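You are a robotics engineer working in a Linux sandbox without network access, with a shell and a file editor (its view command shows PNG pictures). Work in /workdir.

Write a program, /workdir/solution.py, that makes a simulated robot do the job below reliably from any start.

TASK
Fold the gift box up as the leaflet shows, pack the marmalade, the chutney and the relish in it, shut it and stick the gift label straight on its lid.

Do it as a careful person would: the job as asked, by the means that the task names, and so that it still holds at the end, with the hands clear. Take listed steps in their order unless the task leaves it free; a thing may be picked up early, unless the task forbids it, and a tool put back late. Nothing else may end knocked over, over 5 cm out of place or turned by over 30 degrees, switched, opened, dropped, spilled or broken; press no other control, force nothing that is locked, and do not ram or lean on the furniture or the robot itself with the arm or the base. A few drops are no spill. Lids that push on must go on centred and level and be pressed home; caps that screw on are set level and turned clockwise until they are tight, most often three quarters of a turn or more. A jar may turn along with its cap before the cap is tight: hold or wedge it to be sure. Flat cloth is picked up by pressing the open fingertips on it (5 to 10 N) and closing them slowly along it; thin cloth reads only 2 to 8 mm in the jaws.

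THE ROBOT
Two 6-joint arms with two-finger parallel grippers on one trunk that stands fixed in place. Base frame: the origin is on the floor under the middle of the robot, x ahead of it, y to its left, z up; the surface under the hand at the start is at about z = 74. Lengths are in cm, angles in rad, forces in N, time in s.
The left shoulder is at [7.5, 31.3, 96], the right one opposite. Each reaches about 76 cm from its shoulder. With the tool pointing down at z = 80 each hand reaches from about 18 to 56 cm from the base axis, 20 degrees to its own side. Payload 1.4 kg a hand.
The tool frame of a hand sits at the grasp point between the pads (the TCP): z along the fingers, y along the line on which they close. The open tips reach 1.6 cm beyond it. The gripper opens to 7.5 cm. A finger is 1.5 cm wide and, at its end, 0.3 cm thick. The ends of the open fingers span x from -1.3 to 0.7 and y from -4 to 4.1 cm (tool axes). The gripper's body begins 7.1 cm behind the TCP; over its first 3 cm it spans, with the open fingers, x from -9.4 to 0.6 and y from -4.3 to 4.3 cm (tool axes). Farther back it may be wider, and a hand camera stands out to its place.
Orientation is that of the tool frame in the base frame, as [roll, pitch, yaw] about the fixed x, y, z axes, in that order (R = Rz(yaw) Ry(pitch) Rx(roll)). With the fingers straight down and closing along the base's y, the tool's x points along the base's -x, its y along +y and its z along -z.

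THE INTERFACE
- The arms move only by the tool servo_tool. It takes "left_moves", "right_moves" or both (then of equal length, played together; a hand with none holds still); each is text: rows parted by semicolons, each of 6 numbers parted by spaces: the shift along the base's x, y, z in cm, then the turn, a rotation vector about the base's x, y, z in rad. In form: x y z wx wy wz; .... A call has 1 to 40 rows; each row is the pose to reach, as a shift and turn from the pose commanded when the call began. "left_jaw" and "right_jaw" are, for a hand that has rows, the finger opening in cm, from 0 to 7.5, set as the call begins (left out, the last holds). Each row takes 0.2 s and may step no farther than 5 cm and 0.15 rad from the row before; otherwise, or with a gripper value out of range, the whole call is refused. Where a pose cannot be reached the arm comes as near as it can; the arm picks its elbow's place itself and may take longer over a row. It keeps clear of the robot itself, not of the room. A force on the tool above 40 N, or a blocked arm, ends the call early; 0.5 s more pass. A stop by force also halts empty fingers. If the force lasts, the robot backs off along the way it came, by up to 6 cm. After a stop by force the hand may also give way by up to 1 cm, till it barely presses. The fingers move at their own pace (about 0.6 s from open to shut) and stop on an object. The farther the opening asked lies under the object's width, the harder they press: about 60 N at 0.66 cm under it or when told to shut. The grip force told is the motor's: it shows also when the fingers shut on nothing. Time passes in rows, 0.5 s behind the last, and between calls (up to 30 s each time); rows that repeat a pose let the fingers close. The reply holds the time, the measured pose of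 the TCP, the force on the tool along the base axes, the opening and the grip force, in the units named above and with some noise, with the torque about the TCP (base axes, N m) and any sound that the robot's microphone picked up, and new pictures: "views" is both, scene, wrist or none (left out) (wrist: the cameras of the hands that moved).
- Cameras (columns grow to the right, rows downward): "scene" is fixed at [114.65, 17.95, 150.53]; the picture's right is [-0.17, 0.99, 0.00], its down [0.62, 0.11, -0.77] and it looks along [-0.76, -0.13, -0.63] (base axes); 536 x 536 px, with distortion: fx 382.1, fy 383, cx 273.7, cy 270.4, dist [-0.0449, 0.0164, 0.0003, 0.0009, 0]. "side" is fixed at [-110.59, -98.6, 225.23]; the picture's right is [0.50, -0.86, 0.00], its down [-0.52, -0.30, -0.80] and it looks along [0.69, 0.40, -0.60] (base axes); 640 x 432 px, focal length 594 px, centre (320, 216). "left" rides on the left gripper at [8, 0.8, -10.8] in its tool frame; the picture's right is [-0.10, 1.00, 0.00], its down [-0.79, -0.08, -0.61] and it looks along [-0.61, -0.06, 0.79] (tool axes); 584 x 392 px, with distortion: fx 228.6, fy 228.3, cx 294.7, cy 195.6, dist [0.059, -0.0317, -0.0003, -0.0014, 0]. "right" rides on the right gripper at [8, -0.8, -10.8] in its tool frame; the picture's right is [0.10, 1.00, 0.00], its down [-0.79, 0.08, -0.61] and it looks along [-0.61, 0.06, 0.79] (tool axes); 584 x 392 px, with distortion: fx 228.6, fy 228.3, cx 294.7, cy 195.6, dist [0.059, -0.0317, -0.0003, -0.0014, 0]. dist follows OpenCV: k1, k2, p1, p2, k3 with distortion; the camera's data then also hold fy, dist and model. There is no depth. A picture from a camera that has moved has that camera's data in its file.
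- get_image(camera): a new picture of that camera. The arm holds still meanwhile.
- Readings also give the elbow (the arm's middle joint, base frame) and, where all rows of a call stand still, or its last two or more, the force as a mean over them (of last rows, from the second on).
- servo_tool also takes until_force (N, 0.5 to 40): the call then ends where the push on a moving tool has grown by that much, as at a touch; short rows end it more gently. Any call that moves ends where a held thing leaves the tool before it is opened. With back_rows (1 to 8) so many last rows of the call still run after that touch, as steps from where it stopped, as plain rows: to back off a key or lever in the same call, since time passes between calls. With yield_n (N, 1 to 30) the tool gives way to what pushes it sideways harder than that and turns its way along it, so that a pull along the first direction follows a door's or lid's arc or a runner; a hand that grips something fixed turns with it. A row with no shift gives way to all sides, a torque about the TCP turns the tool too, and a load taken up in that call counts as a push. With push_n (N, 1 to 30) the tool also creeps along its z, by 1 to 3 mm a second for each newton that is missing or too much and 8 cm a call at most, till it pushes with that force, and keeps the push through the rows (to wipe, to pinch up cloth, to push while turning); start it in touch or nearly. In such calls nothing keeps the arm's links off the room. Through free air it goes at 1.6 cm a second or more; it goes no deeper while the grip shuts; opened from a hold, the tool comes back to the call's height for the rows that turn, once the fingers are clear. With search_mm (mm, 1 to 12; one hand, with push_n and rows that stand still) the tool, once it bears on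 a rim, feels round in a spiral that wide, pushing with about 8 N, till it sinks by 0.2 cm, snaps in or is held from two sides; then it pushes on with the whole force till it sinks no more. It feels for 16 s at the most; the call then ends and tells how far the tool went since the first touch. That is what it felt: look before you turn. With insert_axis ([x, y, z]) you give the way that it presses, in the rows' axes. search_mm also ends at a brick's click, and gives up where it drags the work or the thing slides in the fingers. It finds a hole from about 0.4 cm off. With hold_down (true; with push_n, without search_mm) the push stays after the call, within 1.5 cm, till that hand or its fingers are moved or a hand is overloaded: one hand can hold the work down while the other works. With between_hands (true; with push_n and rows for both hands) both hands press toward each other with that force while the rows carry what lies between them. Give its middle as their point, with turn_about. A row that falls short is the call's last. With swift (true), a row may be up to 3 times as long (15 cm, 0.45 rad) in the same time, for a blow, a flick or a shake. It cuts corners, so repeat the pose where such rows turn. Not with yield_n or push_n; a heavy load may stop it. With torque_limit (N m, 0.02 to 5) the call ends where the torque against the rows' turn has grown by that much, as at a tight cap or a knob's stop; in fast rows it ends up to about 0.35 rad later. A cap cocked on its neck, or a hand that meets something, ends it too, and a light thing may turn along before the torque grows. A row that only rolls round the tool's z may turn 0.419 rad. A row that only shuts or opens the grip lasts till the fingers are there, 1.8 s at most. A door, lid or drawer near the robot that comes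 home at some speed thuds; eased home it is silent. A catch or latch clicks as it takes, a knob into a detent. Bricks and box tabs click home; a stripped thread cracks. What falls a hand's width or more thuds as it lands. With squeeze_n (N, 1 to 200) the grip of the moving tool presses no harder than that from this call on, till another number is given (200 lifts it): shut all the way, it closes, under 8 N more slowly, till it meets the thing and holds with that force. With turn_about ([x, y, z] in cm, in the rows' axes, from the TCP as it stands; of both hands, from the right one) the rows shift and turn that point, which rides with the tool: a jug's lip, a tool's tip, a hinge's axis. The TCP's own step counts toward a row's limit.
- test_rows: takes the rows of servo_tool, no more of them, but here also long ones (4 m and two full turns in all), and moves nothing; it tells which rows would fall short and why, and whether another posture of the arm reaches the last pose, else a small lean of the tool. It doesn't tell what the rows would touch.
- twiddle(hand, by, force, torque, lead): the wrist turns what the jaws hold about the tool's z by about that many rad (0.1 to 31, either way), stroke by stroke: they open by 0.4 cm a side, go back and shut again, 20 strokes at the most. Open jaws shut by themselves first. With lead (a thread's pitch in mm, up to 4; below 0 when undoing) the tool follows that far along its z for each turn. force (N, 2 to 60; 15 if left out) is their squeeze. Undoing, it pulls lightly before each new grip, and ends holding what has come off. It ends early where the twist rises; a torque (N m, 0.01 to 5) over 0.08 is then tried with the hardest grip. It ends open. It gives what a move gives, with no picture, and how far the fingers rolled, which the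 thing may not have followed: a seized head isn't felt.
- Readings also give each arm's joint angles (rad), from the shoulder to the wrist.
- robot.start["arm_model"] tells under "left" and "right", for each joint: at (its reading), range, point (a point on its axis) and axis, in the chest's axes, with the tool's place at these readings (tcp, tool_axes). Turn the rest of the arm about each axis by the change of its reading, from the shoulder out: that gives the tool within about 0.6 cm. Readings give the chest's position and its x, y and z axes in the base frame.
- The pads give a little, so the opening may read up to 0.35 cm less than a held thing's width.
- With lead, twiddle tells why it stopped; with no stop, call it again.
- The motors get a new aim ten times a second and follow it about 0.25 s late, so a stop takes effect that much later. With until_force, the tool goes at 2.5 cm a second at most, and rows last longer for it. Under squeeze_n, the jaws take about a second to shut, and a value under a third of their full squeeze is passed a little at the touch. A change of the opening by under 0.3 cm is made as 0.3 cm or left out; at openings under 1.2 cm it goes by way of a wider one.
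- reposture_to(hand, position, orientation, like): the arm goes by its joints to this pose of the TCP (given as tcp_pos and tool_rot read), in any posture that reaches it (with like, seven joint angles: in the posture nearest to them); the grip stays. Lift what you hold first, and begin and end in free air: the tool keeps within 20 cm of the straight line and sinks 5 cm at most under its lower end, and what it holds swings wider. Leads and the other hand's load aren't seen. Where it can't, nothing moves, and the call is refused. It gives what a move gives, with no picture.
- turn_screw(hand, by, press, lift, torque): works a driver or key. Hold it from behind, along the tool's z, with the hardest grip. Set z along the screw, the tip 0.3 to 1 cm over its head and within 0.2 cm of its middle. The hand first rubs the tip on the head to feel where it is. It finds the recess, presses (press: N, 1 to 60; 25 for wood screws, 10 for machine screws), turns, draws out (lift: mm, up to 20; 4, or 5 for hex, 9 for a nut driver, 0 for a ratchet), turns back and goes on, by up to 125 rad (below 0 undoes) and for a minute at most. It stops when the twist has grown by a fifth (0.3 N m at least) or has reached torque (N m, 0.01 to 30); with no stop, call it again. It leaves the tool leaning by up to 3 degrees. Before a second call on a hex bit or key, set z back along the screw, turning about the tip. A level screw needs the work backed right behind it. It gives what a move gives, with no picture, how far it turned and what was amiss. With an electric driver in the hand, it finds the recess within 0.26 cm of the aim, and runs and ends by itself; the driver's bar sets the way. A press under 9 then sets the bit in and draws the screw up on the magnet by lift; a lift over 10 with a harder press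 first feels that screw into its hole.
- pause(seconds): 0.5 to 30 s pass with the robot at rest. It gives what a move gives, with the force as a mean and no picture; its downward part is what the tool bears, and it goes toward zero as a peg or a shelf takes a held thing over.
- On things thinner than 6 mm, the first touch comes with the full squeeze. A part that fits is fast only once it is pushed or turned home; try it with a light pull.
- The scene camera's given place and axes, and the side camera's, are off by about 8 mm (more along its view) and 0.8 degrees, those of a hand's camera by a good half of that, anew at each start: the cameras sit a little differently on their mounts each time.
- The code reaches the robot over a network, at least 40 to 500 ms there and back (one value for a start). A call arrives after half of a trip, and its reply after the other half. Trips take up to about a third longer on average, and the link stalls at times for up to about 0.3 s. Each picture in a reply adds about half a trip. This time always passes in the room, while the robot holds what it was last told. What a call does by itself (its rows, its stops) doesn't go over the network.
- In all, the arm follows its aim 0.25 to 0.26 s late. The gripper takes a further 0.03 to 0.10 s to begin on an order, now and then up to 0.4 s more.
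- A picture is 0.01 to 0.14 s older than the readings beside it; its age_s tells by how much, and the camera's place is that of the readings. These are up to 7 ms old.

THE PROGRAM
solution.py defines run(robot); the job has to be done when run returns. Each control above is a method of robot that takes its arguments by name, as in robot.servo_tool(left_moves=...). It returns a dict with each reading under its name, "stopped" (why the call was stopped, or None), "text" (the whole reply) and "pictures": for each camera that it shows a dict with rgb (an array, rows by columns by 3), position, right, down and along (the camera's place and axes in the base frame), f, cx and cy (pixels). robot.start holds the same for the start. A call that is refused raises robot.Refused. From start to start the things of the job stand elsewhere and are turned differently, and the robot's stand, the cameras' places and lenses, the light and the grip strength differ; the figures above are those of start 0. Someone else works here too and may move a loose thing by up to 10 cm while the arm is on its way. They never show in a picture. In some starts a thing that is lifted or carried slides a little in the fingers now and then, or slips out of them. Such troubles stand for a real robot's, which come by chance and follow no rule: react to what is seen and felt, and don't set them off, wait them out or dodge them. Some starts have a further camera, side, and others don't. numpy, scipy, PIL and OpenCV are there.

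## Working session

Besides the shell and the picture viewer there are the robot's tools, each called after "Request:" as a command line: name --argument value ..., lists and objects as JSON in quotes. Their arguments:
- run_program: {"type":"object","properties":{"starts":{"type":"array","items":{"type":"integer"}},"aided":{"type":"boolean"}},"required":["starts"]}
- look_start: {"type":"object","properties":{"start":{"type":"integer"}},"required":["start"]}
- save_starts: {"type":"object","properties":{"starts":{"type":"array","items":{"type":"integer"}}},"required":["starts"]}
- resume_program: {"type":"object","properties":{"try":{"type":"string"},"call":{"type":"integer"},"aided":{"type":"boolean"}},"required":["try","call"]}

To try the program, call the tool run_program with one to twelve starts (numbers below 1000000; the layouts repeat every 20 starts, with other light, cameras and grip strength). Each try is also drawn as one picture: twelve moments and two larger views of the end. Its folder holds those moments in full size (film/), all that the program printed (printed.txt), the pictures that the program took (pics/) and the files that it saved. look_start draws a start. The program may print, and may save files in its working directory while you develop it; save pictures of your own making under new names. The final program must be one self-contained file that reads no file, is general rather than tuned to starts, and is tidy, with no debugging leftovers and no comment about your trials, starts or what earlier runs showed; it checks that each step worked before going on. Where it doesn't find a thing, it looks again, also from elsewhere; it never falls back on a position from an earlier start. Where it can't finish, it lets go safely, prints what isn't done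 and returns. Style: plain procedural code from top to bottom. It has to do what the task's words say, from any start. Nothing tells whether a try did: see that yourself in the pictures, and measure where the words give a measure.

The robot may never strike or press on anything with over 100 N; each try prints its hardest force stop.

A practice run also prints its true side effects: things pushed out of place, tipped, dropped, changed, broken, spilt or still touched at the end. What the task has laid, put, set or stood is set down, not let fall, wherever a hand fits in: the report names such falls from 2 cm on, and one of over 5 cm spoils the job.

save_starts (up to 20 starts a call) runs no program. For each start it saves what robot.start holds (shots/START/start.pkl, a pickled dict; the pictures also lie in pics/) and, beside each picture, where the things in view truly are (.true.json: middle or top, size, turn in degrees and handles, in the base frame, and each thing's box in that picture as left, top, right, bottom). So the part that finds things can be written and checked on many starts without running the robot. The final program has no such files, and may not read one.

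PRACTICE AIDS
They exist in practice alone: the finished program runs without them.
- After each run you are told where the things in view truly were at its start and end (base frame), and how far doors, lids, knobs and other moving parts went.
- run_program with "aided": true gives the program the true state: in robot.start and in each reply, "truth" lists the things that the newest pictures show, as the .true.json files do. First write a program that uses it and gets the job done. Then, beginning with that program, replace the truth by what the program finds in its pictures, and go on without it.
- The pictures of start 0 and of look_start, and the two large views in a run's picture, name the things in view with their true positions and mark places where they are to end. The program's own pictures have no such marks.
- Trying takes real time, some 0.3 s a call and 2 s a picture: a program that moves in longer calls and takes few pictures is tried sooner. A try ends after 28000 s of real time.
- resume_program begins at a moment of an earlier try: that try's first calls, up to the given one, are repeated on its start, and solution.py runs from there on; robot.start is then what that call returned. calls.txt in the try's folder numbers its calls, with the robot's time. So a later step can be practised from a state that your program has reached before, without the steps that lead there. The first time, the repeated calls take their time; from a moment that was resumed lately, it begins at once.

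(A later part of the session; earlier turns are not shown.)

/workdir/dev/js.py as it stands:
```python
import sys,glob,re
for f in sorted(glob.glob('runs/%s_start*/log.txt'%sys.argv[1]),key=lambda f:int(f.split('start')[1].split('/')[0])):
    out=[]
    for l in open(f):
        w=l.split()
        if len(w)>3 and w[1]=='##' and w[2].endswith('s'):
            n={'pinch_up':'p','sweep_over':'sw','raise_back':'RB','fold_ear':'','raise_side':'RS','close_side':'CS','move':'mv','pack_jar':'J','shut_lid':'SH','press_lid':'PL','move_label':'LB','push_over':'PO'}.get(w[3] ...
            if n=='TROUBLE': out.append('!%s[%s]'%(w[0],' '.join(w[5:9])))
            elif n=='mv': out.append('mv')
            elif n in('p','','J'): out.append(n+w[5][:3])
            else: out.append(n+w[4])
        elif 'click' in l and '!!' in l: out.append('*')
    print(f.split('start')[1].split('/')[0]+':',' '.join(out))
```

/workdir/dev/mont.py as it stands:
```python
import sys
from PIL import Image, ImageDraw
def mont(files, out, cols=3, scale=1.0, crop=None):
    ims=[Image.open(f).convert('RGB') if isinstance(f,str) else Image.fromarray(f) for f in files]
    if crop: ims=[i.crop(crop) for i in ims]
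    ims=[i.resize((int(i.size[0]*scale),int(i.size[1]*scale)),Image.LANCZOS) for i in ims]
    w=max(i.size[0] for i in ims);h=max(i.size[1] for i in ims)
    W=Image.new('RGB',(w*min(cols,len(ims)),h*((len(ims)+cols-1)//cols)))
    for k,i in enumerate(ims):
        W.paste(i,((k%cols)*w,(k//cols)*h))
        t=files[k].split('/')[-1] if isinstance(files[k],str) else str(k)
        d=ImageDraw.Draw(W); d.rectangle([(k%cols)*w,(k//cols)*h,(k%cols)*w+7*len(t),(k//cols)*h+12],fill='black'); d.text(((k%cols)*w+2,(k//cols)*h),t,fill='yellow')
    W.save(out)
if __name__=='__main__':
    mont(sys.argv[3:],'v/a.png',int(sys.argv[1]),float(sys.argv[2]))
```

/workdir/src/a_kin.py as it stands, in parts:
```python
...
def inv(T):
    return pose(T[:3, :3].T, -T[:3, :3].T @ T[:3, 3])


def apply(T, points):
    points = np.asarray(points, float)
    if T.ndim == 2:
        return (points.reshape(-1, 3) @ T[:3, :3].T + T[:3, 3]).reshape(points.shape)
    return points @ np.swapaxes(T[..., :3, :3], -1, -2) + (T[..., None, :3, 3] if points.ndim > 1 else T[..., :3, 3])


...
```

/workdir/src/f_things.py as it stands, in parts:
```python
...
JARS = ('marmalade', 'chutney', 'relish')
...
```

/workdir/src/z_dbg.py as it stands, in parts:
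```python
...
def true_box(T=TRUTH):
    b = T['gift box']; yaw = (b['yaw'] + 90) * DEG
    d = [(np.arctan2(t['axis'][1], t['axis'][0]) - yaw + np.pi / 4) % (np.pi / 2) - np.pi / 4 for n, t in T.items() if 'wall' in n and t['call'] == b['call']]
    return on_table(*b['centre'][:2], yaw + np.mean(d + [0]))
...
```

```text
truly, at the start (base frame, cm): gift box middle [42.2, -15.8, 74.1], turned -94.0 degrees; marmalade middle [56.8, 11.1, 76.7], turned 46.0 degrees; gift box inside top [42.6, -15.8, 74.3], turned -94.0 degrees; chutney middle [50.1, 15.8, 76.7], turned 55.0 degrees; relish middle [43.5, 20.6, 76.7], turned 64.0 degrees; gift label middle [40.4, -52.9, 81.5], turned -121.0 degrees; gift box right front ear middle [32.6, -27.1, 74.1], turned to -0.0 degrees (shut 90.0, open 0.0); gift box front wall middle [33.4, -15.1, 74.1], turned to 0.0 degrees (shut 90.0, open 0.0); gift box right outer wall middle [41.2, -28.9, 74.1], turned to -0.0 degrees (shut 90.0, open 0.0); gift box right wall top middle [40.9, -32.4, 74.1], turned to 0.0 degrees (shut 90.0, open 0.0); gift box right inner wall middle [40.7, -36.0, 74.1], turned to 0.0 degrees (shut 90.0, open 0.0); gift box right back ear middle [50.0, -28.4, 74.1], turned to 0.0 degrees (shut 90.0, open 0.0); gift box left front ear middle [34.4, -3.2, 74.1], turned to -0.0 degrees (shut 90.0, open 0.0); gift box back wall middle [51.1, -16.5, 74.1], turned to -0.0 degrees (shut 90.0, open 0.0); gift box left outer wall middle [43.2, -2.7, 74.1], turned to -0.0 degrees (shut 90.0, open 0.0); gift box left wall top middle [43.5, 0.8, 74.1], turned to 0.0 degrees (shut 90.0, open 0.0)
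truly, at the end (base frame, cm): gift box middle [36.9, 0.9, 74.1], turned -92.0 degrees; marmalade middle [39.3, -5.4, 76.4], turned 86.0 degrees; gift box inside top [37.3, 0.9, 74.3], turned -92.0 degrees; chutney middle [35.6, -0.9, 76.4], turned -4.0 degrees; relish middle [37.5, 6.3, 76.4], turned -41.0 degrees; gift label middle [40.4, -52.9, 81.5], turned -121.0 degrees; gift box tuck flap middle [37.0, 0.9, 93.3], turned to -14.1 degrees (shut 90.0, open 0.0); gift box left lid wing middle [38.2, 9.1, 84.6], turned to 103.3 degrees (shut 90.0, open 0.0); gift box right lid wing middle [37.7, -7.2, 84.6], turned to 103.5 degrees (shut 90.0, open 0.0); gift box lid middle [40.0, 0.9, 85.6], turned to 24.8 degrees (shut 90.0, open 0.0); gift box left wall top middle [37.2, 10.5, 80.7], turned to 83.6 degrees (shut 90.0, open 0.0); gift box right wall top middle [36.7, -8.6, 80.7], turned to 78.1 degrees (shut 90.0, open 0.0); gift box left inner wall middle [37.2, 10.1, 77.5], turned to 95.7 degrees (shut 90.0, open 0.0); gift box left outer wall middle [37.2, 10.8, 77.4], turned to 89.6 degrees (shut 90.0, open 0.0); gift box right inner wall middle [36.7, -8.2, 77.6], turned to 101.1 degrees (shut 90.0, open 0.0); gift box left front ear middle [34.0, 10.5, 77.3], turned to 89.5 degrees (shut 90.0, open 0.0)
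truly, parts that move: gift box right front ear turns from 90 (shut) to 0 (open) degrees: -0 at the start, -6.1 to 165.2 on the way, 89.5 at the end; gift box front wall turns from 90 (shut) to 0 (open) degrees: 0 at the start, 0 to 138.1 on the way, 89.6 at the end; gift box right outer wall turns from 90 (shut) to 0 (open) degrees: -0 at the start, -0 to 90.5 on the way, 89.7 at the end; gift box right wall top turns from 90 (shut) to 0 (open) degrees: 0 at the start, -0.4 to 81.7 on the way, 78.1 at the end; gift box right inner wall turns from 90 (shut) to 0 (open) degrees: 0 at the start, 0 to 124.6 on the way, 101.1 at the end; gift box right back ear turns from 90 (shut) to 0 (open) degrees: 0 at the start, -1.3 to 162.6 on the way, 89.5 at the end; gift box left front ear turns from 90 (shut) to 0 (open) degrees: -0 at the start, -6.1 to 170.4 on the way, 89.5 at the end; gift box back wall turns from 90 (shut) to 0 (open) degrees: -0 at the start, -0 to 91.2 on the way, 91.2 at the end
cal 1.38 n=12
GAVE UP there is no room on the table to go on ['shut_lid l ', 'TROUBLE the left hand has no room to fold the flap']
real 3046 cpu 209 jobs 26

start 19: the program ran to its end; ended at 1494 s after 735 calls; force stops 1, the hardest at 40 N; side effects: jam box flap is still touched; picture: runs/108_start19/film.png
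truly, at the start (base frame, cm): gift box middle [31.7, -2.9, 74.1], turned -44.0 degrees; marmalade middle [25.0, 40.2, 76.7], turned -125.0 degrees; gift box inside top [32.0, -2.6, 74.3], turned -44.0 degrees; chutney middle [32.3, 36.6, 76.7], turned -116.0 degrees; relish middle [39.7, 32.9, 76.7], turned -107.0 degrees; gift label middle [45.3, -39.9, 81.5], turned -55.0 degrees; gift box front wall middle [25.6, -9.2, 74.1], turned to 0.0 degrees (shut 90.0, open 0.0); gift box left outer wall middle [22.3, 6.3, 74.1], turned to -0.0 degrees (shut 90.0, open 0.0); gift box left front ear middle [17.0, -0.8, 74.1], turned to -0.0 degrees (shut 90.0, open 0.0); gift box back wall middle [37.9, 3.6, 74.1], turned to -0.0 degrees (shut 90.0, open 0.0); gift box left wall top middle [19.8, 8.8, 74.1], turned to 0.0 degrees (shut 90.0, open 0.0); jar tray middle [32.3, 36.6, 74.6], turned -116.0 degrees; gift box left back ear middle [29.2, 11.8, 74.1], turned to 0.0 degrees (shut 90.0, open 0.0); gift box left lid wing middle [36.1, 17.6, 74.1], turned to 0.0 degrees (shut 90.0, open 0.0); gift box right front ear middle [34.2, -17.5, 74.1], turned to -0.0 degrees (shut 90.0, open 0.0); gift box right outer wall middle [41.1, -12.0, 74.1], turned to -0.0 degrees (shut 90.0, open 0.0)
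truly, at the end (base frame, cm): gift box middle [36.2, 6.4, 74.2], turned -84.0 degrees; marmalade middle [39.4, 0.0, 76.4], turned -167.0 degrees; gift box inside top [36.6, 6.5, 74.3], turned -84.0 degrees; chutney middle [35.3, 4.9, 76.4], turned 143.0 degrees; relish middle [36.5, 11.1, 76.4], turned 136.0 degrees; gift label middle [45.3, -39.9, 81.5], turned -55.0 degrees; gift box left lid wing middle [38.9, 17.9, 85.9], turned to 1.4 degrees (shut 90.0, open 0.0); gift box tuck flap middle [38.8, 6.7, 94.1], turned to -14.9 degrees (shut 90.0, open 0.0); gift box right lid wing middle [40.5, -4.0, 85.7], turned to 25.2 degrees (shut 90.0, open 0.0); gift box lid middle [40.3, 6.9, 85.9], turned to 14.3 degrees (shut 90.0, open 0.0); gift box left wall top middle [35.2, 15.9, 80.7], turned to 86.5 degrees (shut 90.0, open 0.0); gift box right wall top middle [37.3, -3.0, 80.6], turned to 94.9 degrees (shut 90.0, open 0.0); gift box left back ear middle [38.2, 16.2, 77.2], turned to 89.5 degrees (shut 90.0, open 0.0); gift box left inner wall middle [35.2, 15.5, 77.5], turned to 92.8 degrees (shut 90.0, open 0.0); gift box left outer wall middle [35.1, 16.2, 77.4], turned to 89.6 degrees (shut 90.0, open 0.0); gift box right outer wall middle [37.3, -3.3, 77.4], turned to 89.6 degrees (shut 90.0, open 0.0)
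truly, parts that move: gift box front wall turns from 90 (shut) to 0 (open) degrees: 0 at the start, 0 to 137.7 on the way, 89.5 at the end; gift box left outer wall turns from 90 (shut) to 0 (open) degrees: -0 at the start, -0 to 90.4 on the way, 89.6 at the end; gift box left front ear turns from 90 (shut) to 0 (open) degrees: -0 at the start, -5.5 to 155.2 on the way, 89.5 at the end; gift box back wall turns from 90 (shut) to 0 (open) degrees: -0 at the start, -0 to 91.2 on the way, 91.1 at the end; gift box left wall top turns from 90 (shut) to 0 (open) degrees: 0 at the start, -3 to 99.1 on the way, 86.5 at the end; gift box left back ear turns from 90 (shut) to 0 (open) degrees: 0 at the start, -1.3 to 149.4 on the way, 89.5 at the end; gift box left lid wing turns from 90 (shut) to 0 (open) degrees: 0 at the start, 0 to 3.9 on the way, 1.4 at the end; gift box right front ear turns from 90 (shut) to 0 (open) degrees: -0 at the start, -5.5 to 172 on the way, 89.5 at the end
cal 0.89 n=12
GAVE UP there is no room on the table to go on ['shut_lid l ', 'TROUBLE a wing is not in the box']
real 3747 cpu 197 jobs 34

start 15: the program ran to its end; ended at 1346 s after 661 calls; force stops 1, the hardest at 40 N; side effects: jam box flap is still touched; picture: runs/108_start15/film.png
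truly, at the start (base frame, cm): gift box middle [27.1, -14.3, 74.1], turned -84.0 degrees; marmalade middle [51.4, 4.2, 76.7], turned -50.0 degrees; gift box inside top [27.5, -14.3, 74.3], turned -84.0 degrees; chutney middle [56.8, 10.4, 76.7], turned -41.0 degrees; relish middle [62.2, 16.6, 76.7], turned -32.0 degrees; gift label middle [24.3, -63.2, 81.5], turned -93.0 degrees; gift box right back ear middle [37.1, -25.2, 74.1], turned to 0.0 degrees (shut 90.0, open 0.0); gift box right outer wall middle [28.5, -27.3, 74.1], turned to -0.0 degrees (shut 90.0, open 0.0); gift box right wall top middle [28.9, -30.9, 74.1], turned to 0.0 degrees (shut 90.0, open 0.0); gift box back wall middle [35.9, -13.3, 74.1], turned to -0.0 degrees (shut 90.0, open 0.0); gift box right inner wall middle [29.3, -34.4, 74.1], turned to 0.0 degrees (shut 90.0, open 0.0); gift box right lid wing middle [45.8, -23.4, 74.1], turned to 0.0 degrees (shut 90.0, open 0.0); gift box right front ear middle [19.7, -27.2, 74.1], turned to -0.0 degrees (shut 90.0, open 0.0); gift box lid middle [44.6, -12.3, 74.1], turned to -0.0 degrees (shut 90.0, open 0.0); gift box front wall middle [18.2, -15.3, 74.1], turned to 0.0 degrees (shut 90.0, open 0.0); gift box left back ear middle [34.4, -1.4, 74.1], turned to 0.0 degrees (shut 90.0, open 0.0)
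truly, at the end (base frame, cm): gift box middle [35.5, 2.4, 74.1], turned -95.0 degrees; marmalade middle [37.3, -3.2, 76.4], turned -163.0 degrees; gift box inside top [35.9, 2.4, 74.3], turned -95.0 degrees; chutney middle [34.6, 2.4, 76.4], turned -54.0 degrees; relish middle [37.1, 8.3, 76.4], turned -145.0 degrees; gift label middle [24.3, -63.2, 81.5], turned -93.0 degrees; gift box tuck flap middle [35.2, 2.5, 93.2], turned to -9.7 degrees (shut 90.0, open 0.0); gift box left lid wing middle [37.1, 10.5, 84.5], turned to 101.6 degrees (shut 90.0, open 0.0); gift box right lid wing middle [35.7, -5.8, 84.5], turned to 103.4 degrees (shut 90.0, open 0.0); gift box lid middle [38.5, 2.2, 85.6], turned to 25.6 degrees (shut 90.0, open 0.0); gift box left wall top middle [36.3, 11.9, 80.7], turned to 79.3 degrees (shut 90.0, open 0.0); gift box right wall top middle [34.6, -7.0, 80.6], turned to 91.4 degrees (shut 90.0, open 0.0); gift box left inner wall middle [36.2, 11.5, 77.6], turned to 99.9 degrees (shut 90.0, open 0.0); gift box left outer wall middle [36.3, 12.3, 77.4], turned to 89.7 degrees (shut 90.0, open 0.0); gift box left front ear middle [33.1, 12.2, 77.3], turned to 89.5 degrees (shut 90.0, open 0.0); gift box right inner wall middle [34.7, -6.7, 77.4], turned to 87.9 degrees (shut 90.0, open 0.0)
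truly, parts that move: gift box right back ear turns from 90 (shut) to 0 (open) degrees: 0 at the start, -1.5 to 161.2 on the way, 89.5 at the end; gift box right outer wall turns from 90 (shut) to 0 (open) degrees: -0 at the start, -0.1 to 90.4 on the way, 89.6 at the end; gift box right wall top turns from 90 (shut) to 0 (open) degrees: 0 at the start, 0 to 98.6 on the way, 91.4 at the end; gift box back wall turns from 90 (shut) to 0 (open) degrees: -0 at the start, -0 to 111.3 on the way, 91.2 at the end; gift box right inner wall turns from 90 (shut) to 0 (open) degrees: 0 at the start, 0 to 111.6 on the way, 87.9 at the end; gift box right lid wing turns from 90 (shut) to 0 (open) degrees: 0 at the start, 0 to 172 on the way, 103.4 at the end; gift box right front ear turns from 90 (shut) to 0 (open) degrees: -0 at the start, -2.7 to 172 on the way, 89.5 at the end; gift box lid turns from 90 (shut) to 0 (open) degrees: -0 at the start, -37 to 41.6 on the way, 25.6 at the end
cal 0.92 n=12
GAVE UP there is no room on the table to go on ['shut_lid l ', 'TROUBLE the left hand has no room to fold the flap']
real 3574 cpu 301 jobs 34
```

```bash
cd /workdir && python3 dev/js.py 108 | sed -E 's/\[move ended early: stopped\]//g' | cut -c1-260; cat src/i_shut.py
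```

```text
0: pli pri mv pfro pfro swl ptuc ptuc RBr lfe lbe rbe mv rfe !287[right hand finds no] rfe !294[right hand finds no] rfe !301[right hand finds no] rfe !308[right hand finds no] rfe !315[right hand finds no] rfe !322[right hand finds no] rfe !329[right hand fin
3: pli pri ptuc ptuc ptuc ptuc ptuc ptuc ptuc RBr ptuc ptuc ptuc
5: pli pri pfro pfro swr swr ptuc RBl lfe lbe rfe mv rbe mv RSr CSr * mv RSl CSl * Jmar Jchu Jrel SHl !549[wing is not in]
6: pli pri pfro pfro swl mv ptuc RBr lfe lbe rbe !247[survey a move ended] rbe mv rfe mv RSl CSl * RSr CSr * Jmar Jchu Jrel SHl
7: pli pri pfro pfro ptuc ptuc RBr mv swl swl lfe rfe rbe !284[box has been moved] rbe mv lbe RSl CSl * RSr CSr * Jmar Jchu Jrel mv SHl !575[left hand has no]
8: pli pri pfro pfro swl mv ptuc ptuc ptuc RBl lfe lbe rfe rbe mv RSl CSl * RSr CSr * Jmar Jchu Jrel mv SHl !567[left hand has no]
9: pli pri pfro pfro swl mv ptuc ptuc RBl lfe lbe rfe rbe mv mv RSl mv CSl * !396 mv RSr CSr * Jmar Jchu Jrel SHl !572[wing is not in] SHl !594[left hand has no] SHl !616[left hand has no] SHr
10: pli pri pri pfro pfro pfro pfro swr ptuc ptuc RBl lfe lbe rfe rbe mv RSl CSl !399[fingers are caught on]
12: pli mv pri ptuc ptuc RBr !135[box has been moved] RBr mv pfro pfro pfro pfro swl pfro swl lfe rfe mv lbe mv rbe mv RSr CSr * mv RSl CSl * Jmar Jchu Jrel SHl !679[left hand has no]
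15: pri mv pli pli pli ptuc ptuc RBr mv pfro !214 pfro swl lfe rfe rbe mv lbe mv mv RSl mv CSl * RSr CSr * mv mv Jmar Jchu Jrel SHl !651[left hand has no]
17: pli pri pfro swl mv ptuc RBr lfe lbe rbe mv rfe RSl CSl * RSr CSr * Jmar Jchu mv mv Jrel mv SHl !534[wing is not in] SHl !574[left hand has no]
19: pri mv pli ptuc ptuc ptuc ptuc ptuc ptuc ptuc ptuc RBl mv pfro pfro swr swr swr lfe lbe rfe mv rbe RSl CSl * !551 mv RSr CSr * Jmar Jchu Jrel SHl !725[wing is not in]
# ---------------------------------------------------------------- shutting the lid

ON_LID = ('lid', 'tuck', 'left wing', 'right wing')
HALF_SHUT, TUCKED = 45, 74


def round_flap(name, stance, tilt, radius, jaw, end):
    """Steps in which one finger takes a flap of the lid round its crease, till the flap and the lid lie between the fingers."""
    place, lean, flip = stance
    frame, rest, nail = crease(name), S['folds'][name], NAIL + flip * (jaw / 2 + 0.15) * EY

    def step(angle, gap=0, out=0):
        force = frame[:3, :3] @ folded(angle) @ EZ * resistance(name, angle) / radius
        return Step(placed(across(frame, tilt, lean, flip), apply(frame, folded(angle) @ [radius + out, place, -0.4 - gap]), nail), jaw, force, nail, {name: angle}, () if gap else ON_LID)
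    return [step(rest, 2.5, 3), step(rest, 2)] + [step(angle) for angle in np.linspace(rest, end, 8)]


def lid_grip(name, stance, tilt, depth, jaw, angle):
    """The step in which the fingers reach over a flap's crease."""
    place, lean, flip = stance
    frame = crease(name)
    return Step(placed(across(frame, tilt, lean, flip), apply(frame, folded(tilt) @ [0, place, -depth]), TIP), jaw, ZERO, TIP, {name: angle}, ON_LID)


def with_lid(step, angle, **folds):
    """A step as it is when the hand has gone along with the lid."""
    folds = {**step.folds, **folds, 'lid': angle}
    return step._replace(pose=panel_frames(folds)['lid'] @ inv(panel_frames()['lid']) @ step.pose, folds=folds)


def against_grip(hand, steps, **options):
    """Takes a hand through steps while the other one, which grips the lid, takes up its push."""
    grip = S[other(hand)]['goal']
    move({hand: steps, other(hand): [grip._replace(force=-step.force, point=apply(inv(grip.pose) @ step.pose, step.point)) for step in steps]}, **options)


def wing_stances(hand):
    return [(-SIDE[hand] * place, SIDE[hand] * lean, flip) for place in (6.2, 7.2) for lean in range(-56, 57, 8) for flip in (1, -1)]


def wing_plan(hand, rest):
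    """Steps to reach past a flat wing and set the lid upright, to fold the wing onto the lid, and to let go of it once the lid is half shut."""
    name, flat = hand + ' wing', {side + ' wing': 175 for side in SIDE}

    def plan(stance):
        grip, clamp = partial(lid_grip, name, stance, -90), lid_grip(name, stance, -90, 2.5, 0, 175)
        behind = shift(with_lid(clamp, rest).pose[:3, 3] - clamp.pose[:3, 3])
        reach = [step._replace(pose=behind @ step.pose, folds={'lid': rest}) for step in (grip(-7, 5.5, 0), grip(1.3, 5.5, 0))]
        return (reach + [grip(1.3, 5.5, 0)] + round_flap(name, stance, -90, 4, 6.5, 128) + [clamp]
                + [with_lid(step, HALF_SHUT, **flat) for step in (clamp, grip(2, 3.5, 175), grip(-3, 3.5, 175))])
    choices = wing_stances(hand)
    steps = best_plans(hand, [plan(stance) for stance in choices], [0.004 * abs(stance[1]) for stance in choices], 'fold its wing')[0][0]
    return steps[:3], steps[3:-3], steps[-2:]


def fold_wings(hand):
    """Folds the wings flat onto the lid and lowers them into the box. The other hand keeps hold of the lid; its steps to let go are given."""
    helper, rest = other(hand), S['folds']['lid']
    S['folds']['lid'] = 0
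    reach, fold, leave = (dict(zip((hand, helper), parts)) for parts in zip(wing_plan(hand, rest), wing_plan(helper, 0)))
    S['folds']['lid'] = rest
    approach({hand: reach[hand]})
    move({hand: reach[hand][1:]})
    set_jaw(hand, 0, 1, squeeze_n=40); probe(hand, 'lid')
    check(opening(hand) > 0.08, 'the lid is not in the hand')
    S['folds']['lid'] = 0
    for side in (helper, hand):
        if side == hand:
            set_jaw(hand, reach[hand][0].jaw, 1)
            move({hand: [reach[hand][0]._replace(pose=reach[hand][2].pose @ inv(reach[hand][1].pose) @ reach[hand][0].pose)]}, rest=0)
        travel({side: fold[side]})
        against_grip(side, fold[side][1:-1], pace=0.5)
        against_grip(side, [fold[side][-1]._replace(jaw=6.5)], rest=0)
        set_jaw(side, 0, 1, squeeze_n=25); probe(side, 'clamp')
        S['folds'][side + ' wing'] = 175
    move({side: [with_lid(fold[side][-1], angle) for angle in np.linspace(S['folds']['lid'], HALF_SHUT, 6)] for side in SIDE})
    S['folds']['lid'] = HALF_SHUT
    move({hand: leave[hand]}, pace=0.5, rest=0, squeeze_n=200)
    S['folds'][hand + ' wing'] = 95
    return leave[helper]


def take_lid(hand):
    """Grips the half-shut lid from the side, pressing its wing flat, and gives the steps to let go."""
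    name = hand + ' wing'

    def plan(stance):
        grips = [lid_grip(name, stance, -90, *part) for part in [(-3, 3.5, 95), (2, 3.5, 175), (2.5, 0, 175)]]
        return grips + [with_lid(step, HALF_SHUT) for step in grips[::-1]]
    choices = wing_stances(hand)
    steps = best_plans(hand, [plan(stance) for stance in choices], [0.004 * abs(stance[1]) for stance in choices], 'take the lid')[0][0]
    approach({hand: steps})
    move({hand: steps[1:2]}, pace=0.6)
    set_jaw(hand, 0, 1, squeeze_n=25); probe(hand, 'clamp')
    check(opening(hand) > 0.08, 'the lid is not in the hand')
    move({hand: steps[2:4]})
    S['folds'].update(steps[3].folds)
    return steps[4:]


def shut_lid(hand):
    leave = take_lid(other(hand)) if S['folds']['lid'] > 30 and min(S['folds'][side + ' wing'] for side in SIDE) > 70 else fold_wings(hand)
    survey([hand])
    check(min(S['folds'][side + ' wing'] for side in SIDE) > 70, 'a wing is not in the box')
    tuck_in(hand, leave)


def tuck_in(hand, leave):
    """Pinches the lid and its flap together, and so leads the flap in behind the front wall."""
    helper = other(hand)

    def plan(stance):
        grip, wings = partial(lid_grip, 'tuck', stance, -118), {side + ' wing': 90 for side in SIDE}
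        return (round_flap('tuck', stance, -118, 3.8, 5.4, 118) + [with_lid(grip(3.3, 3.3, 128), angle, **wings) for angle in np.linspace(S['folds']['lid'], TUCKED, 4)]
                + [with_lid(grip(depth, 4.5, 102), TUCKED, **wings) for depth in (2, -2.5)])
    choices = stances((-5, -2.5, 0, 2.5, 5))
    plans = [plan(stance) for stance in choices]
    room = np.array([min(arms_slack(bodies(hand, step), S[helper]['body']) for step in steps[:11:2]) for steps in plans])
    steps = best_plans(hand, plans, 3 * tightness(room / 3) + [0.005 * abs(lean) + 0.02 * abs(place) for place, lean, _ in choices], 'fold the flap')[0][0]
    travel({hand: steps})
    against_grip(hand, steps[1:10], pace=0.5); show(hand)
    follow(hand, steps[10:11] * 2); show(hand)
    move({helper: leave}, pace=0.5, rest=0, squeeze_n=200); show(hand)
    follow(hand, steps[10:14], pace=0.5); show(hand)
    move({hand: steps[14:]}, pace=0.5)
    S['folds'].update(steps[-1].folds)
```

```bash
cd /workdir && for s in 6 7 5; do echo "== $s"; ./lg 108 $s 190 | sed -n '/shut_lid/,$p' | grep -v "reposture\|glance"; done
```

```text
== 6
526 ## 940s shut_lid l 
526 fold its wing l 1.00 (8.7 7.4 13.3 z-0-8-4 x-0+4-8)
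526 fold its wing r 0.81 (6.1 -7.4 13.8 z-0+6-7 x+0+7+6)
532 lid at [6.24 7.57 13.47] lag [-0.11 -0.15 0.34] rot [-0. -1. -0.] F [2. -0. 0.] gap 0.24 33.6
536 clamp at [5.8 -6.39 13.86] lag [0.32 0.17 -0.05] rot [0. -1. 0.] F [-1. -2. -1.] gap 0.58 22.8
542 clamp at [6.41 6.42 13.9 ] lag [-0.28 -0.2 -0.09] rot [-0. -0. -1.] F [-3. 5. 2.] gap 0.61 36.1
549 ## > q0.43 40 -6 -1 (0.4 -0.1 -2) lbe=107(90) lfe=109(90) lt=69(90) lw=99(95) ro=100(90) rw=184(175) TRUE ro=90 rw=172
549 fold the flap l -0.37 (0.8 4.9 19.8 z+2-5-7 x+1+8-5)
551 at [-2.96 5.22 12.15] lag [-0.43 -0.22 -0.78] rot [-1. 1. -1.] F [-8. 5. 4.] gap 5.41 2.0
552 40 -6 -3 (0.1 0.1 -3) li=101(90) lt=78(90) rw=172(184) tuck=115(-6) tilt 0
557 at [-0.92 4.99 12.72] lag [-0. 0.01 -1.12] rot [1. 0. -0.] F [-3. 2. 10.] gap 3.15 1.4
558 40 -6 -6 (0.3 0.2 -6) li=101(90) lt=78(90) rw=172(184) tuck=111(-6) tilt 0
559 at [-0.39 4.81 12.22] lag [-0.53 0.19 -0.62] rot [1. 1. -0.] F [-2. -0. 4.] gap 3.16 1.5
560 41 -6 -7 (1.1 0.0 -6) li=101(90) lt=78(90) lid=47(42) rw=103(184) tuck=110(-6) tilt 0
564 at [-1.63 4.42 9.65] lag [-0.94 0.58 -2.31] rot [2. 4. -0.] F [-2. 2. 12.] gap 3.25 6.5
565 42 -6 -6 (1.5 -0.2 -6) li=101(90) lt=78(90) lid=60(42) rw=104(184) tuck=115(-6) tilt 0
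573 ## > q0.44 41 -6 -1 (0.3 0.1 0) li=86(90) lt=68(90) lw=101(90) lid=32(74) ri=94(90) ro=94(90) rt=76(90) rw=104(90) tuck=69(102) TRUE li=111 rt=91
573 no room: the right hand has no room to fold the flap
== 7
552 ## 1038s shut_lid l 
552 fold its wing l 1.00 (8.4 7.4 13.4 z-0-8-4 x-0+4-8)
552 fold its wing r 1.00 (6.0 -7.4 13.8 z-0+8-4 x-0-4-8)
558 lid at [6.04 7.51 13.33] lag [-0.07 -0.09 0.48] rot [-0. -1. -0.] F [4. 1. -0.] gap 0.23 54.7
562 clamp at [5.68 -6.4 13.67] lag [0.29 0.18 0.15] rot [0. -1. 0.] F [-4. -3. 2.] gap 0.53 28.0
568 clamp at [5.61 6.42 13.73] lag [0.36 -0.2 0.08] rot [-0. -2. -0.] F [-1. 0. -0.] gap 0.61 25.9
575 ## > q0.46 38 0 -2 (-0.1 0.2 -1) lbe=108(90) lfe=107(90) lt=71(90) lw=103(95) rbe=84(90) rfe=84(90) rw=75(175) tuck=-17(0) TRUE rfe=90 rw=172 lid=41 tuck=2
575 fold the flap l -0.57 (-0.2 4.9 19.1 z+3-3-8 x+1+8-3)
575 ## 1106s TROUBLE the left hand has no room to fold the flap
585 ## > q0.34 38 0 -4 (0.1 0.2 -1) li=82(90) lo=94(90) lt=84(90) lid=20(48) rbe=84(90) rfe=82(90) rw=103(75) tuck=122(-17) TRUE li=95 tuck=2
585 no room: the right hand has no room to fold the flap
== 5
526 ## 963s shut_lid l 
526 fold its wing l 1.00 (8.6 7.4 13.3 z-0-8-4 x-0+4-8)
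526 fold its wing r 0.81 (6.1 -7.4 13.8 z-0+6-7 x+0+7+6)
532 lid at [6.26 7.51 13.57] lag [-0.12 -0.09 0.24] rot [-0. -0. -0.] F [4. -1. -0.] gap 0.22 52.8
536 clamp at [5.86 -6.22 13.83] lag [0.28 0. -0.02] rot [0. -1. 0.] F [-2. -1. 0.] gap 0.57 27.3
542 clamp at [6.46 6.25 13.8 ] lag [-0.32 -0.03 0.01] rot [-0. 0. -1.] F [-1. 3. 2.] gap 0.62 38.7
549 ## > q0.34 39 -6 -1 (0.1 0.1 -1) back=92(88) lbe=85(90) lfe=84(90) li=86(90) lt=70(90) lw=101(95) lid=40(45) rfe=99(90) rw=12(175) TRUE rfe=90 rw=172
549 ## 1027s TROUBLE a wing is not in the box
559 ## > q0.36 39 -6 -5 (-0.5 -0.4 -4) lbe=86(90) lfe=85(90) li=86(90) lt=69(90) lid=16(40) rbe=86(90) rfe=84(90) ri=84(90) rt=49(90) rw=103(12) tuck=-0(-6) TRUE rt=75 ri=104 li=110
559 no room: the right hand has no room to fold the flap
```

```bash
cd /workdir && cat src/h_pack.py; sed -n 1,94p src/b_box.py
```

```text
# ---------------------------------------------------------------- packing

IN_JAR = np.array([-0.2, 0, 0.5])


def jar_plan(hand, top, wide, rise):
    """Steps that reach down over a jar."""
    leans = [lean for lean in (0, 15, 25, 35, 45) for _ in range(36)]
    axes = [turn(EZ, 10 * k * DEG) @ turn(EY, -lean * DEG) @ DOWN for k, lean in enumerate(leans)]
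    plans = [[Step(placed(R, top + height * EZ, IN_JAR), wide) for height in (rise, 0.5, -1.5)] for R in axes]
    rolls = ik(hand, np.array([where(hand)] + [steps[0].pose for steps in plans]))[0][:, 5]
    return best_plans(hand, plans, 0.002 * np.array(leans) + 0.02 * abs(rolls[1:] - rolls[0]), 'move a jar')[0][0]


def seek_jar(hand, name):
    """Looks anew for a jar and for the things about it."""
    top, views = S['blocks'][name].pose[:3, 3], []
    for away, spread in [([-2, 0, 24], 16), ([-8, 8 * SIDE[hand], 36], 30)]:
        views.append(look_at(hand, top, away))
        tray, fit = find_tray(views)
        if fit > 0.35:
            note_tray(tray)
        found = {jar: find_jar(views, jar, top[:2], spread) for jar in JARS if not packed(jar) or jar == name}
        for jar, (seen, fit) in found.items():
            if fit > 0.4:
                note_jar(jar, seen[:2, 3])
        if found[name][1] > 0.4:
            return
    raise Trouble('the %s is not to be found' % name)


def reach_for_jar(hand, name):
    """Takes the open hand over a jar, wherever that now stands, and gives the steps down to it."""
    for _ in range(3):
        block = S['blocks'].pop(name)
        try:
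            steps = jar_plan(hand, block.pose[:3, 3], 7.5, 4)
        finally:
            S['blocks'][name] = block
        travel({hand: steps})
        if not S['robot']:
            return steps
        seen, fit = find_jar([look(hand)], name, block.pose[:2, 3], 3)
        off = (seen - block.pose)[:3, 3] * [1, 1, 0]; log('jar', off, fit, seen[:2, 3] - TRUTH[name]['centre'][:2] if name in TRUTH else '')
        if fit > 0.35 and np.linalg.norm(off) < 1.2:
            return [step._replace(pose=shift(off) @ step.pose) for step in steps]
        seek_jar(hand, name)
    raise Trouble('the %s does not stay in its place' % name)


def holds_jar(hand):
    return abs(opening(hand) - 2 * JAR_RADIUS + 0.2) < 0.4


def set_jar_down(hand, steps):
    move({hand: [step._replace(jaw=0) for step in steps[1:]] + [Step(steps[-1].pose, 0, -2.5 * EZ)]}, pace=0.7); probe(hand, 'put')
    S[hand]['laden'] = False
    check(holds_jar(hand), 'the jar has slipped from the hand')
    move({hand: [Step(steps[-1].pose)]}, rest=0)
    set_jaw(hand, steps[-1].jaw, 1)
    move({hand: steps[1::-1]}, rest=0)


def pack_jar(hand, name, spot):
    """Takes a jar and stands it on a spot of the box's floor; if it can't get there, it is put back."""
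    take = reach_for_jar(hand, name)
    S['blocks'][name] = jar_block(ZERO)
    try:
        move({hand: take[1:]})
        set_jaw(hand, 0, 1, squeeze_n=200); probe(hand, 'jar')
        check(holds_jar(hand), 'the %s is not in the hand' % name)
        S[hand]['laden'] = True
        move({hand: [Step(shift(6 * EZ) @ take[-1].pose)]}, rest=0)
        for _ in range(3):
            put = jar_plan(hand, apply(S['box'], [*spot, CARD + JAR_HEIGHT]), 5.2, 7)
            carry(hand, put, ZERO)
            if box_unmoved([hand]):
                break
            survey([other(hand)])
        set_jar_down(hand, put)
    finally:
        if S[hand]['laden'] and holds_jar(hand):
            carry(hand, take, ZERO)
            set_jar_down(hand, take)
        note_jar(name, apply(where(hand), IN_JAR)[:2])


# ---------------------------------------------------------------- the blank
# The box's frame: x from the front wall to the back wall, y to the left, z up from the table.

CARD = 0.28
Panel = namedtuple('Panel', 'parent hinge out corners')  # as it lies flat: a point of its crease, the way from there, its outline


def whole(half):
    return half + [(x, -y) for x, y in half[::-1] if y]


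def cut_blank():
    panels = {'base': (None, (0, 0), EX, whole([(-5.65, 9.82), (5.65, 9.82)])),
              'front': ('base', (-5.65, 0), -EX, whole([(-12.1, 9.49), (-5.65, 9.49)])),
              'back': ('base', (5.65, 0), EX, whole([(5.65, 9.49), (12.13, 9.49)])),
              'lid': ('back', (12.13, 0), EX, whole([(12.13, 8.72), (23.13, 8.72)])),
              'tuck': ('lid', (23.13, 0), EX, whole([(23.13, 8.25), (26.9, 8.25), (27.9, 7.98), (28.63, 7.25), (28.9, 6.25)]))}
    ear = [(6.1, 9.49), (6.1, 14.25), (6.5, 14.67), (10.27, 14.67), (11.78, 12.1), (11.9, 9.49)]
    wing = [(12.4, 8.72), (12.85, 10.45), (13.9, 11.93), (15.4, 13.15), (17.1, 14.25), (20.42, 14.25), (22.4, 8.72)]
    for side, s in SIDE.items():
        for name, parent, x, corners in [('front ear', 'front', -5.65, [(-x, y) for x, y in ear[::-1]]), ('back ear', 'back', 5.65, ear), ('wing', 'lid', 12.13, wing),
                                         ('outer', 'base', 0, [(-5.77, 9.82), (-5.77, 16.33), (5.77, 16.33), (5.77, 9.82)]),
                                         ('top', side + ' outer', 0, [(-5.39, 16.33), (-5.39, 17), (5.39, 17), (5.39, 16.33)]),
                                         ('inner', side + ' top', 0, [(-5.39, 17), (-5.09, 23.2), (5.09, 23.2), (5.39, 17)])]:
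            panels[side + ' ' + name] = (parent, (x, s * corners[0][1]), s * EY, [(x, s * y) for x, y in corners[::s]])
    return {name: Panel(parent, np.r_[hinge, CARD / 2], out, np.array(corners)) for name, (parent, hinge, out, corners) in panels.items()}


PANELS = cut_blank()


@lru_cache(4096)
def hinged(name, degrees):
    panel = PANELS[name]
    return placed(turn([panel.out[1], -panel.out[0], 0], degrees * DEG), panel.hinge, panel.hinge)


def panel_frames(changes=None):
    """For each panel, the pose that takes it from the flat blank to where it is; changes may give other folds (degrees) and another 'box' pose."""
    folds = {**S['folds'], 'box': S['box'], **(changes or {})}
    frames = {None: folds['box']}
    for name, panel in PANELS.items():
        frames[name] = frames[panel.parent] @ hinged(name, folds[name])
    del frames[None]
    return frames


def crease(name, changes=None):
    """Frame on a panel's crease: x along the unfolded panel, y along the crease, z to the side that it folds to."""
    panel = PANELS[name]
    return panel_frames(changes)[panel.parent] @ pose(np.array([panel.out, np.cross(EZ, panel.out), EZ]).T, panel.hinge)


def lying(least=0.97):
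    """The panels that are about level."""
    return tuple(name for name, frame in panel_frames().items() if abs(frame[2, 2]) > least)


def folded(degrees):
    return turn(-EY, np.asarray(degrees) * DEG)


def edge_normals(corners):
    along = unit(np.roll(corners, -1, 0) - corners)
    return np.c_[-along[:, 1], along[:, 0]]


def outside(corners, points):
    """About how far points lie outside a convex, clockwise outline."""
    normals = edge_normals(corners)
    beyond = normals @ np.reshape(points[..., :2], (-1, 2)).T - (corners * normals).sum(1)[:, None]
    return beyond.max(0).reshape(points.shape[:-1])


def panel_length(name):
    return ((PANELS[name].corners - PANELS[name].hinge[:2]) @ PANELS[name].out[:2]).max()


def roll(side):
    """How far a side's inner wall is turned against its outer wall."""
    return S['folds'][side + ' top'] + S['folds'][side + ' inner']


def locked(side):
    return S[side]['clicked'] and S['folds'][side + ' outer'] > 75


def rest_after(name, degrees):
    """Where a panel springs back to from an angle."""
    return max(S['folds'][name], 0.58 * (degrees - 14)) if degrees >= 0 else min(S['folds'][name], 0.58 * (degrees + 14))


def resistance(name, degrees, farthest=None):
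    """The torque, in N cm, with which a crease resists being held at an angle, also on the way back from a farther one; it softens as it takes a set."""
```

```bash
cd /workdir && for s in 6 8; do echo "== $s"; ./lg 108 $s 150 | sed -n '/pack_jar/,/shut_lid/p' | grep -v "reposture\|> q"; done; cat > /tmp/a.py <<'E'
exec(open('dev/o.py').read())
for st in (5,6,7,8,9,12,15,17,19):
    f=open('runs/108_start%d/views.pkl'%st,'rb'); last={}; out=[]
    while True:
        try: d=pickle.load(f)
        except EOFError: break
        T=d['truth']
        for n in JARS:
            if n in T and 'gift box' in T:
                p=apply(inv(true_box(T)),T[n]['centre'])
                if abs(p[1])<9 and abs(p[0])<6 and (n not in last or np.abs(p-last[n]).max()>0.25): last[n]=p; out.append('%d %s(%.1f %.1f%s)'%(d['call'],n[0],*p[:2],' z%.0f'%p[2] if p[2]>3 else ''))
    print(st,*out)
E
python3 /tmp/a.py
```

```text
== 6
463 ## 844s pack_jar l marmalade
463 move a jar l 0.65 (0.5 37.3 4.2 z+0+0-9 x-8+3+0)
465 jar [-0.5 0.2 0. ] 0.8748869 [-0.1 0. ]
467 jar at [0.35 37.29 2.21] lag [-0.36 0.17 -0.01] rot [1. 1. 0.] F [1. 0. 3.] gap 4.28 56.0
468 move a jar l -0.18 (1.4 -5.4 4.0 z+4-3-7 x-6+5-5)
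473 glance 0.57 [-0.19 0.02]
474 put at [1.28 -5.5 2.82] lag [0.07 0.09 -0.86] rot [-0. 0. 0.] F [-1. 1. 7.] gap 4.28 55.8
484 ## 876s pack_jar l chutney
484 move a jar l 0.65 (8.8 37.7 4.2 z+0+0-9 x-8+3+0)
486 jar [-0.4 0.5 0. ] 0.8658358 [-0.2 -0.2]
488 jar at [8.75 38.35 2.24] lag [-0.36 -0.11 -0.04] rot [-0. 1. 0.] F [4. 0. 3.] gap 4.27 55.5
489 move a jar l 0.31 (-0.5 -0.3 3.9 z-1-4-8 x+2+8-4)
494 glance 0.51 [0.01 -0.07]
495 put at [-0.77 -0.19 2.68] lag [0.31 -0.09 -0.79] rot [-1. 0. 0.] F [-1. 1. 7.] gap 4.28 55.9
505 ## 908s pack_jar l relish
505 move a jar l 0.65 (17.1 38.9 4.2 z+0+0-9 x+2+9+0)
507 jar [-0.2 0.2 0. ] 0.8991444 [0. -0.3]
509 jar at [17.1 39.25 2.2 ] lag [-0.16 -0.19 -0. ] rot [-0. 0. 0.] F [-0. 0. 2.] gap 4.3 56.1
510 move a jar l -0.11 (1.1 5.3 3.9 z+0+0-9 x+3+8+0)
515 glance 0.50 [0.16 -0.07]
516 put at [1.06 5.26 1.97] lag [0.01 0.03 -0.09] rot [1. -0. -0.] F [-1. 2. 4.] gap 4.3 56.2
526 ## 940s shut_lid l 
== 8
465 ## 853s pack_jar l marmalade
465 move a jar l 0.65 (16.6 37.8 4.2 z+0+0-9 x-7+6+0)
467 jar [-0.5 0. 0. ] 0.89802444 [-0.2 -0.3]
469 jar at [16.58 37.75 2.14] lag [-0.42 0.13 0.06] rot [1. 1. -0.] F [1. 1. 2.] gap 4.25 56.4
470 move a jar l -0.14 (1.3 -5.4 4.0 z+4-4-7 x-5+5-5)
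475 glance 0.39 [0.3 0.19]
476 put at [1.26 -5.58 2.66] lag [0.08 0.16 -0.7 ] rot [0. 0. -0.] F [-1. 5. 7.] gap 4.25 55.5
486 ## 885s pack_jar l chutney
486 move a jar l 0.65 (22.4 31.8 4.2 z+0+0-9 x-0-9+0)
488 jar [0.1 0.4 0. ] 0.8899422 [0. -0.4]
490 jar at [22.91 31.85 2.26] lag [-0.31 0.3 -0.06] rot [1. 1. 1.] F [-2. 1. 2.] gap 4.28 56.3
491 move a jar l 0.29 (-0.5 -0.3 3.9 z-1-4-8 x+2+8-4)
496 glance 0.33 [0.34 0.07]
497 put at [-0.29 -0.41 2.5 ] lag [-0.17 0.13 -0.61] rot [0. 0. -0.] F [4. -4. 8.] gap 4.25 53.7
507 ## 923s pack_jar l relish
507 move a jar l 0.52 (28.8 26.7 4.2 z+3-3-8 x-6+6-4)
509 jar [0.2 0.1 0. ] 0.9058761 [0.1 -0.4]
511 jar at [29.51 26.65 2.59] lag [-0.51 0.06 -0.37] rot [0. 1. -0.] F [0. 1. 2.] gap 4.25 55.8
512 move a jar l -0.38 (1.0 4.8 3.9 z+0-4-8 x-1+8-4)
516 glance 0.35 [0.1 0.14]
517 put at [0.79 4.64 2.36] lag [0.25 0.18 -0.47] rot [0. -0. 0.] F [-1. -0. 5.] gap 4.25 55.7
527 no room: the right hand has no room to fold its wing
527 ## 953s move [38 0 0] c0.8 n0
527 take the box l 0.50 (-2.0 9.5 3.4 z+4-0-8 x-8-0-4)
531 glance 0.38 [0.26 0.23]
533 wall at [-1.81 9.36 3.61] lag [-0.19 0.13 -0.17] rot [1. 0. -0.] F [2. 1. 2.] gap 0.88 37.6
544 ## 979s shut_lid l 
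5 471 m(0.9 -5.0 z10) 481 m(2.3 -6.4) 492 c(-0.8 -0.3 z10) 502 c(-0.6 -0.2) 513 r(0.3 5.1 z10) 523 r(0.7 5.2) 547 c(-1.1 -0.3) 547 r(0.3 5.1)
6 471 m(0.5 -5.0 z10) 481 m(2.7 -6.5) 492 c(-0.9 -0.5 z10) 502 c(-1.3 -1.7) 513 r(0.9 5.0 z10) 523 r(1.0 5.1) 547 c(-2.0 -1.6) 547 r(0.4 5.1) 565 c(-2.2 -1.7)
7 481 m(0.6 -5.0 z10) 491 m(1.5 -5.9) 502 c(-0.6 -0.0 z10) 512 c(-0.6 -0.4) 522 r(0.4 5.0 z10) 532 r(1.6 5.6)
8 473 m(1.0 -4.5 z10) 483 m(2.5 -6.4) 494 c(-0.6 -0.3 z10) 504 c(-0.4 -2.0) 514 r(0.8 5.5 z10) 524 r(0.8 5.2) 565 m(2.3 -6.5) 565 c(-1.0 -2.0) 565 r(0.4 5.2)
9 494 m(1.0 -5.3 z11) 504 m(2.4 -6.7) 515 c(-0.3 -0.8 z11) 525 c(-1.2 -1.7) 536 r(1.2 4.6 z11) 546 r(0.9 5.1) 570 m(2.1 -6.7) 570 c(-1.5 -1.7) 570 r(0.6 5.1) 623 r(0.3 5.0) 636 m(1.7 -6.7) 636 c(-2.0 -1.8) 644 m(1.3 -6.7) 656 c(-2.3 -1.7)
12 603 m(0.3 -5.0 z10) 604 m(0.5 -5.2 z10) 613 m(2.5 -6.8) 623 c(-1.2 -0.5 z10) 633 c(-0.9 -1.4) 643 r(0.7 4.3 z10) 653 r(1.0 5.0) 677 m(2.1 -6.7) 677 c(-1.3 -1.4) 677 r(0.4 5.0)
15 573 m(0.8 -4.6 z10) 583 m(2.4 -5.5) 594 c(-0.9 0.4 z10) 604 c(-0.6 -0.0) 615 r(1.0 4.6 z10) 625 r(1.3 5.9) 649 c(-0.9 -0.1)
17 405 m(1.1 -4.6 z9) 415 m(2.8 -6.0) 426 c(-0.6 -0.1 z10) 436 c(-0.8 -1.8) 481 r(1.3 4.7 z10) 491 r(1.1 5.4) 532 m(2.5 -6.1) 532 c(-1.3 -1.9) 532 r(0.5 5.4)
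19 647 m(0.6 -5.4 z10) 657 m(2.5 -6.7) 668 c(-0.9 -0.8 z11) 678 c(-0.7 -1.2) 689 r(0.7 4.8 z11) 699 r(0.9 4.7) 723 c(-1.2 -1.4)
```

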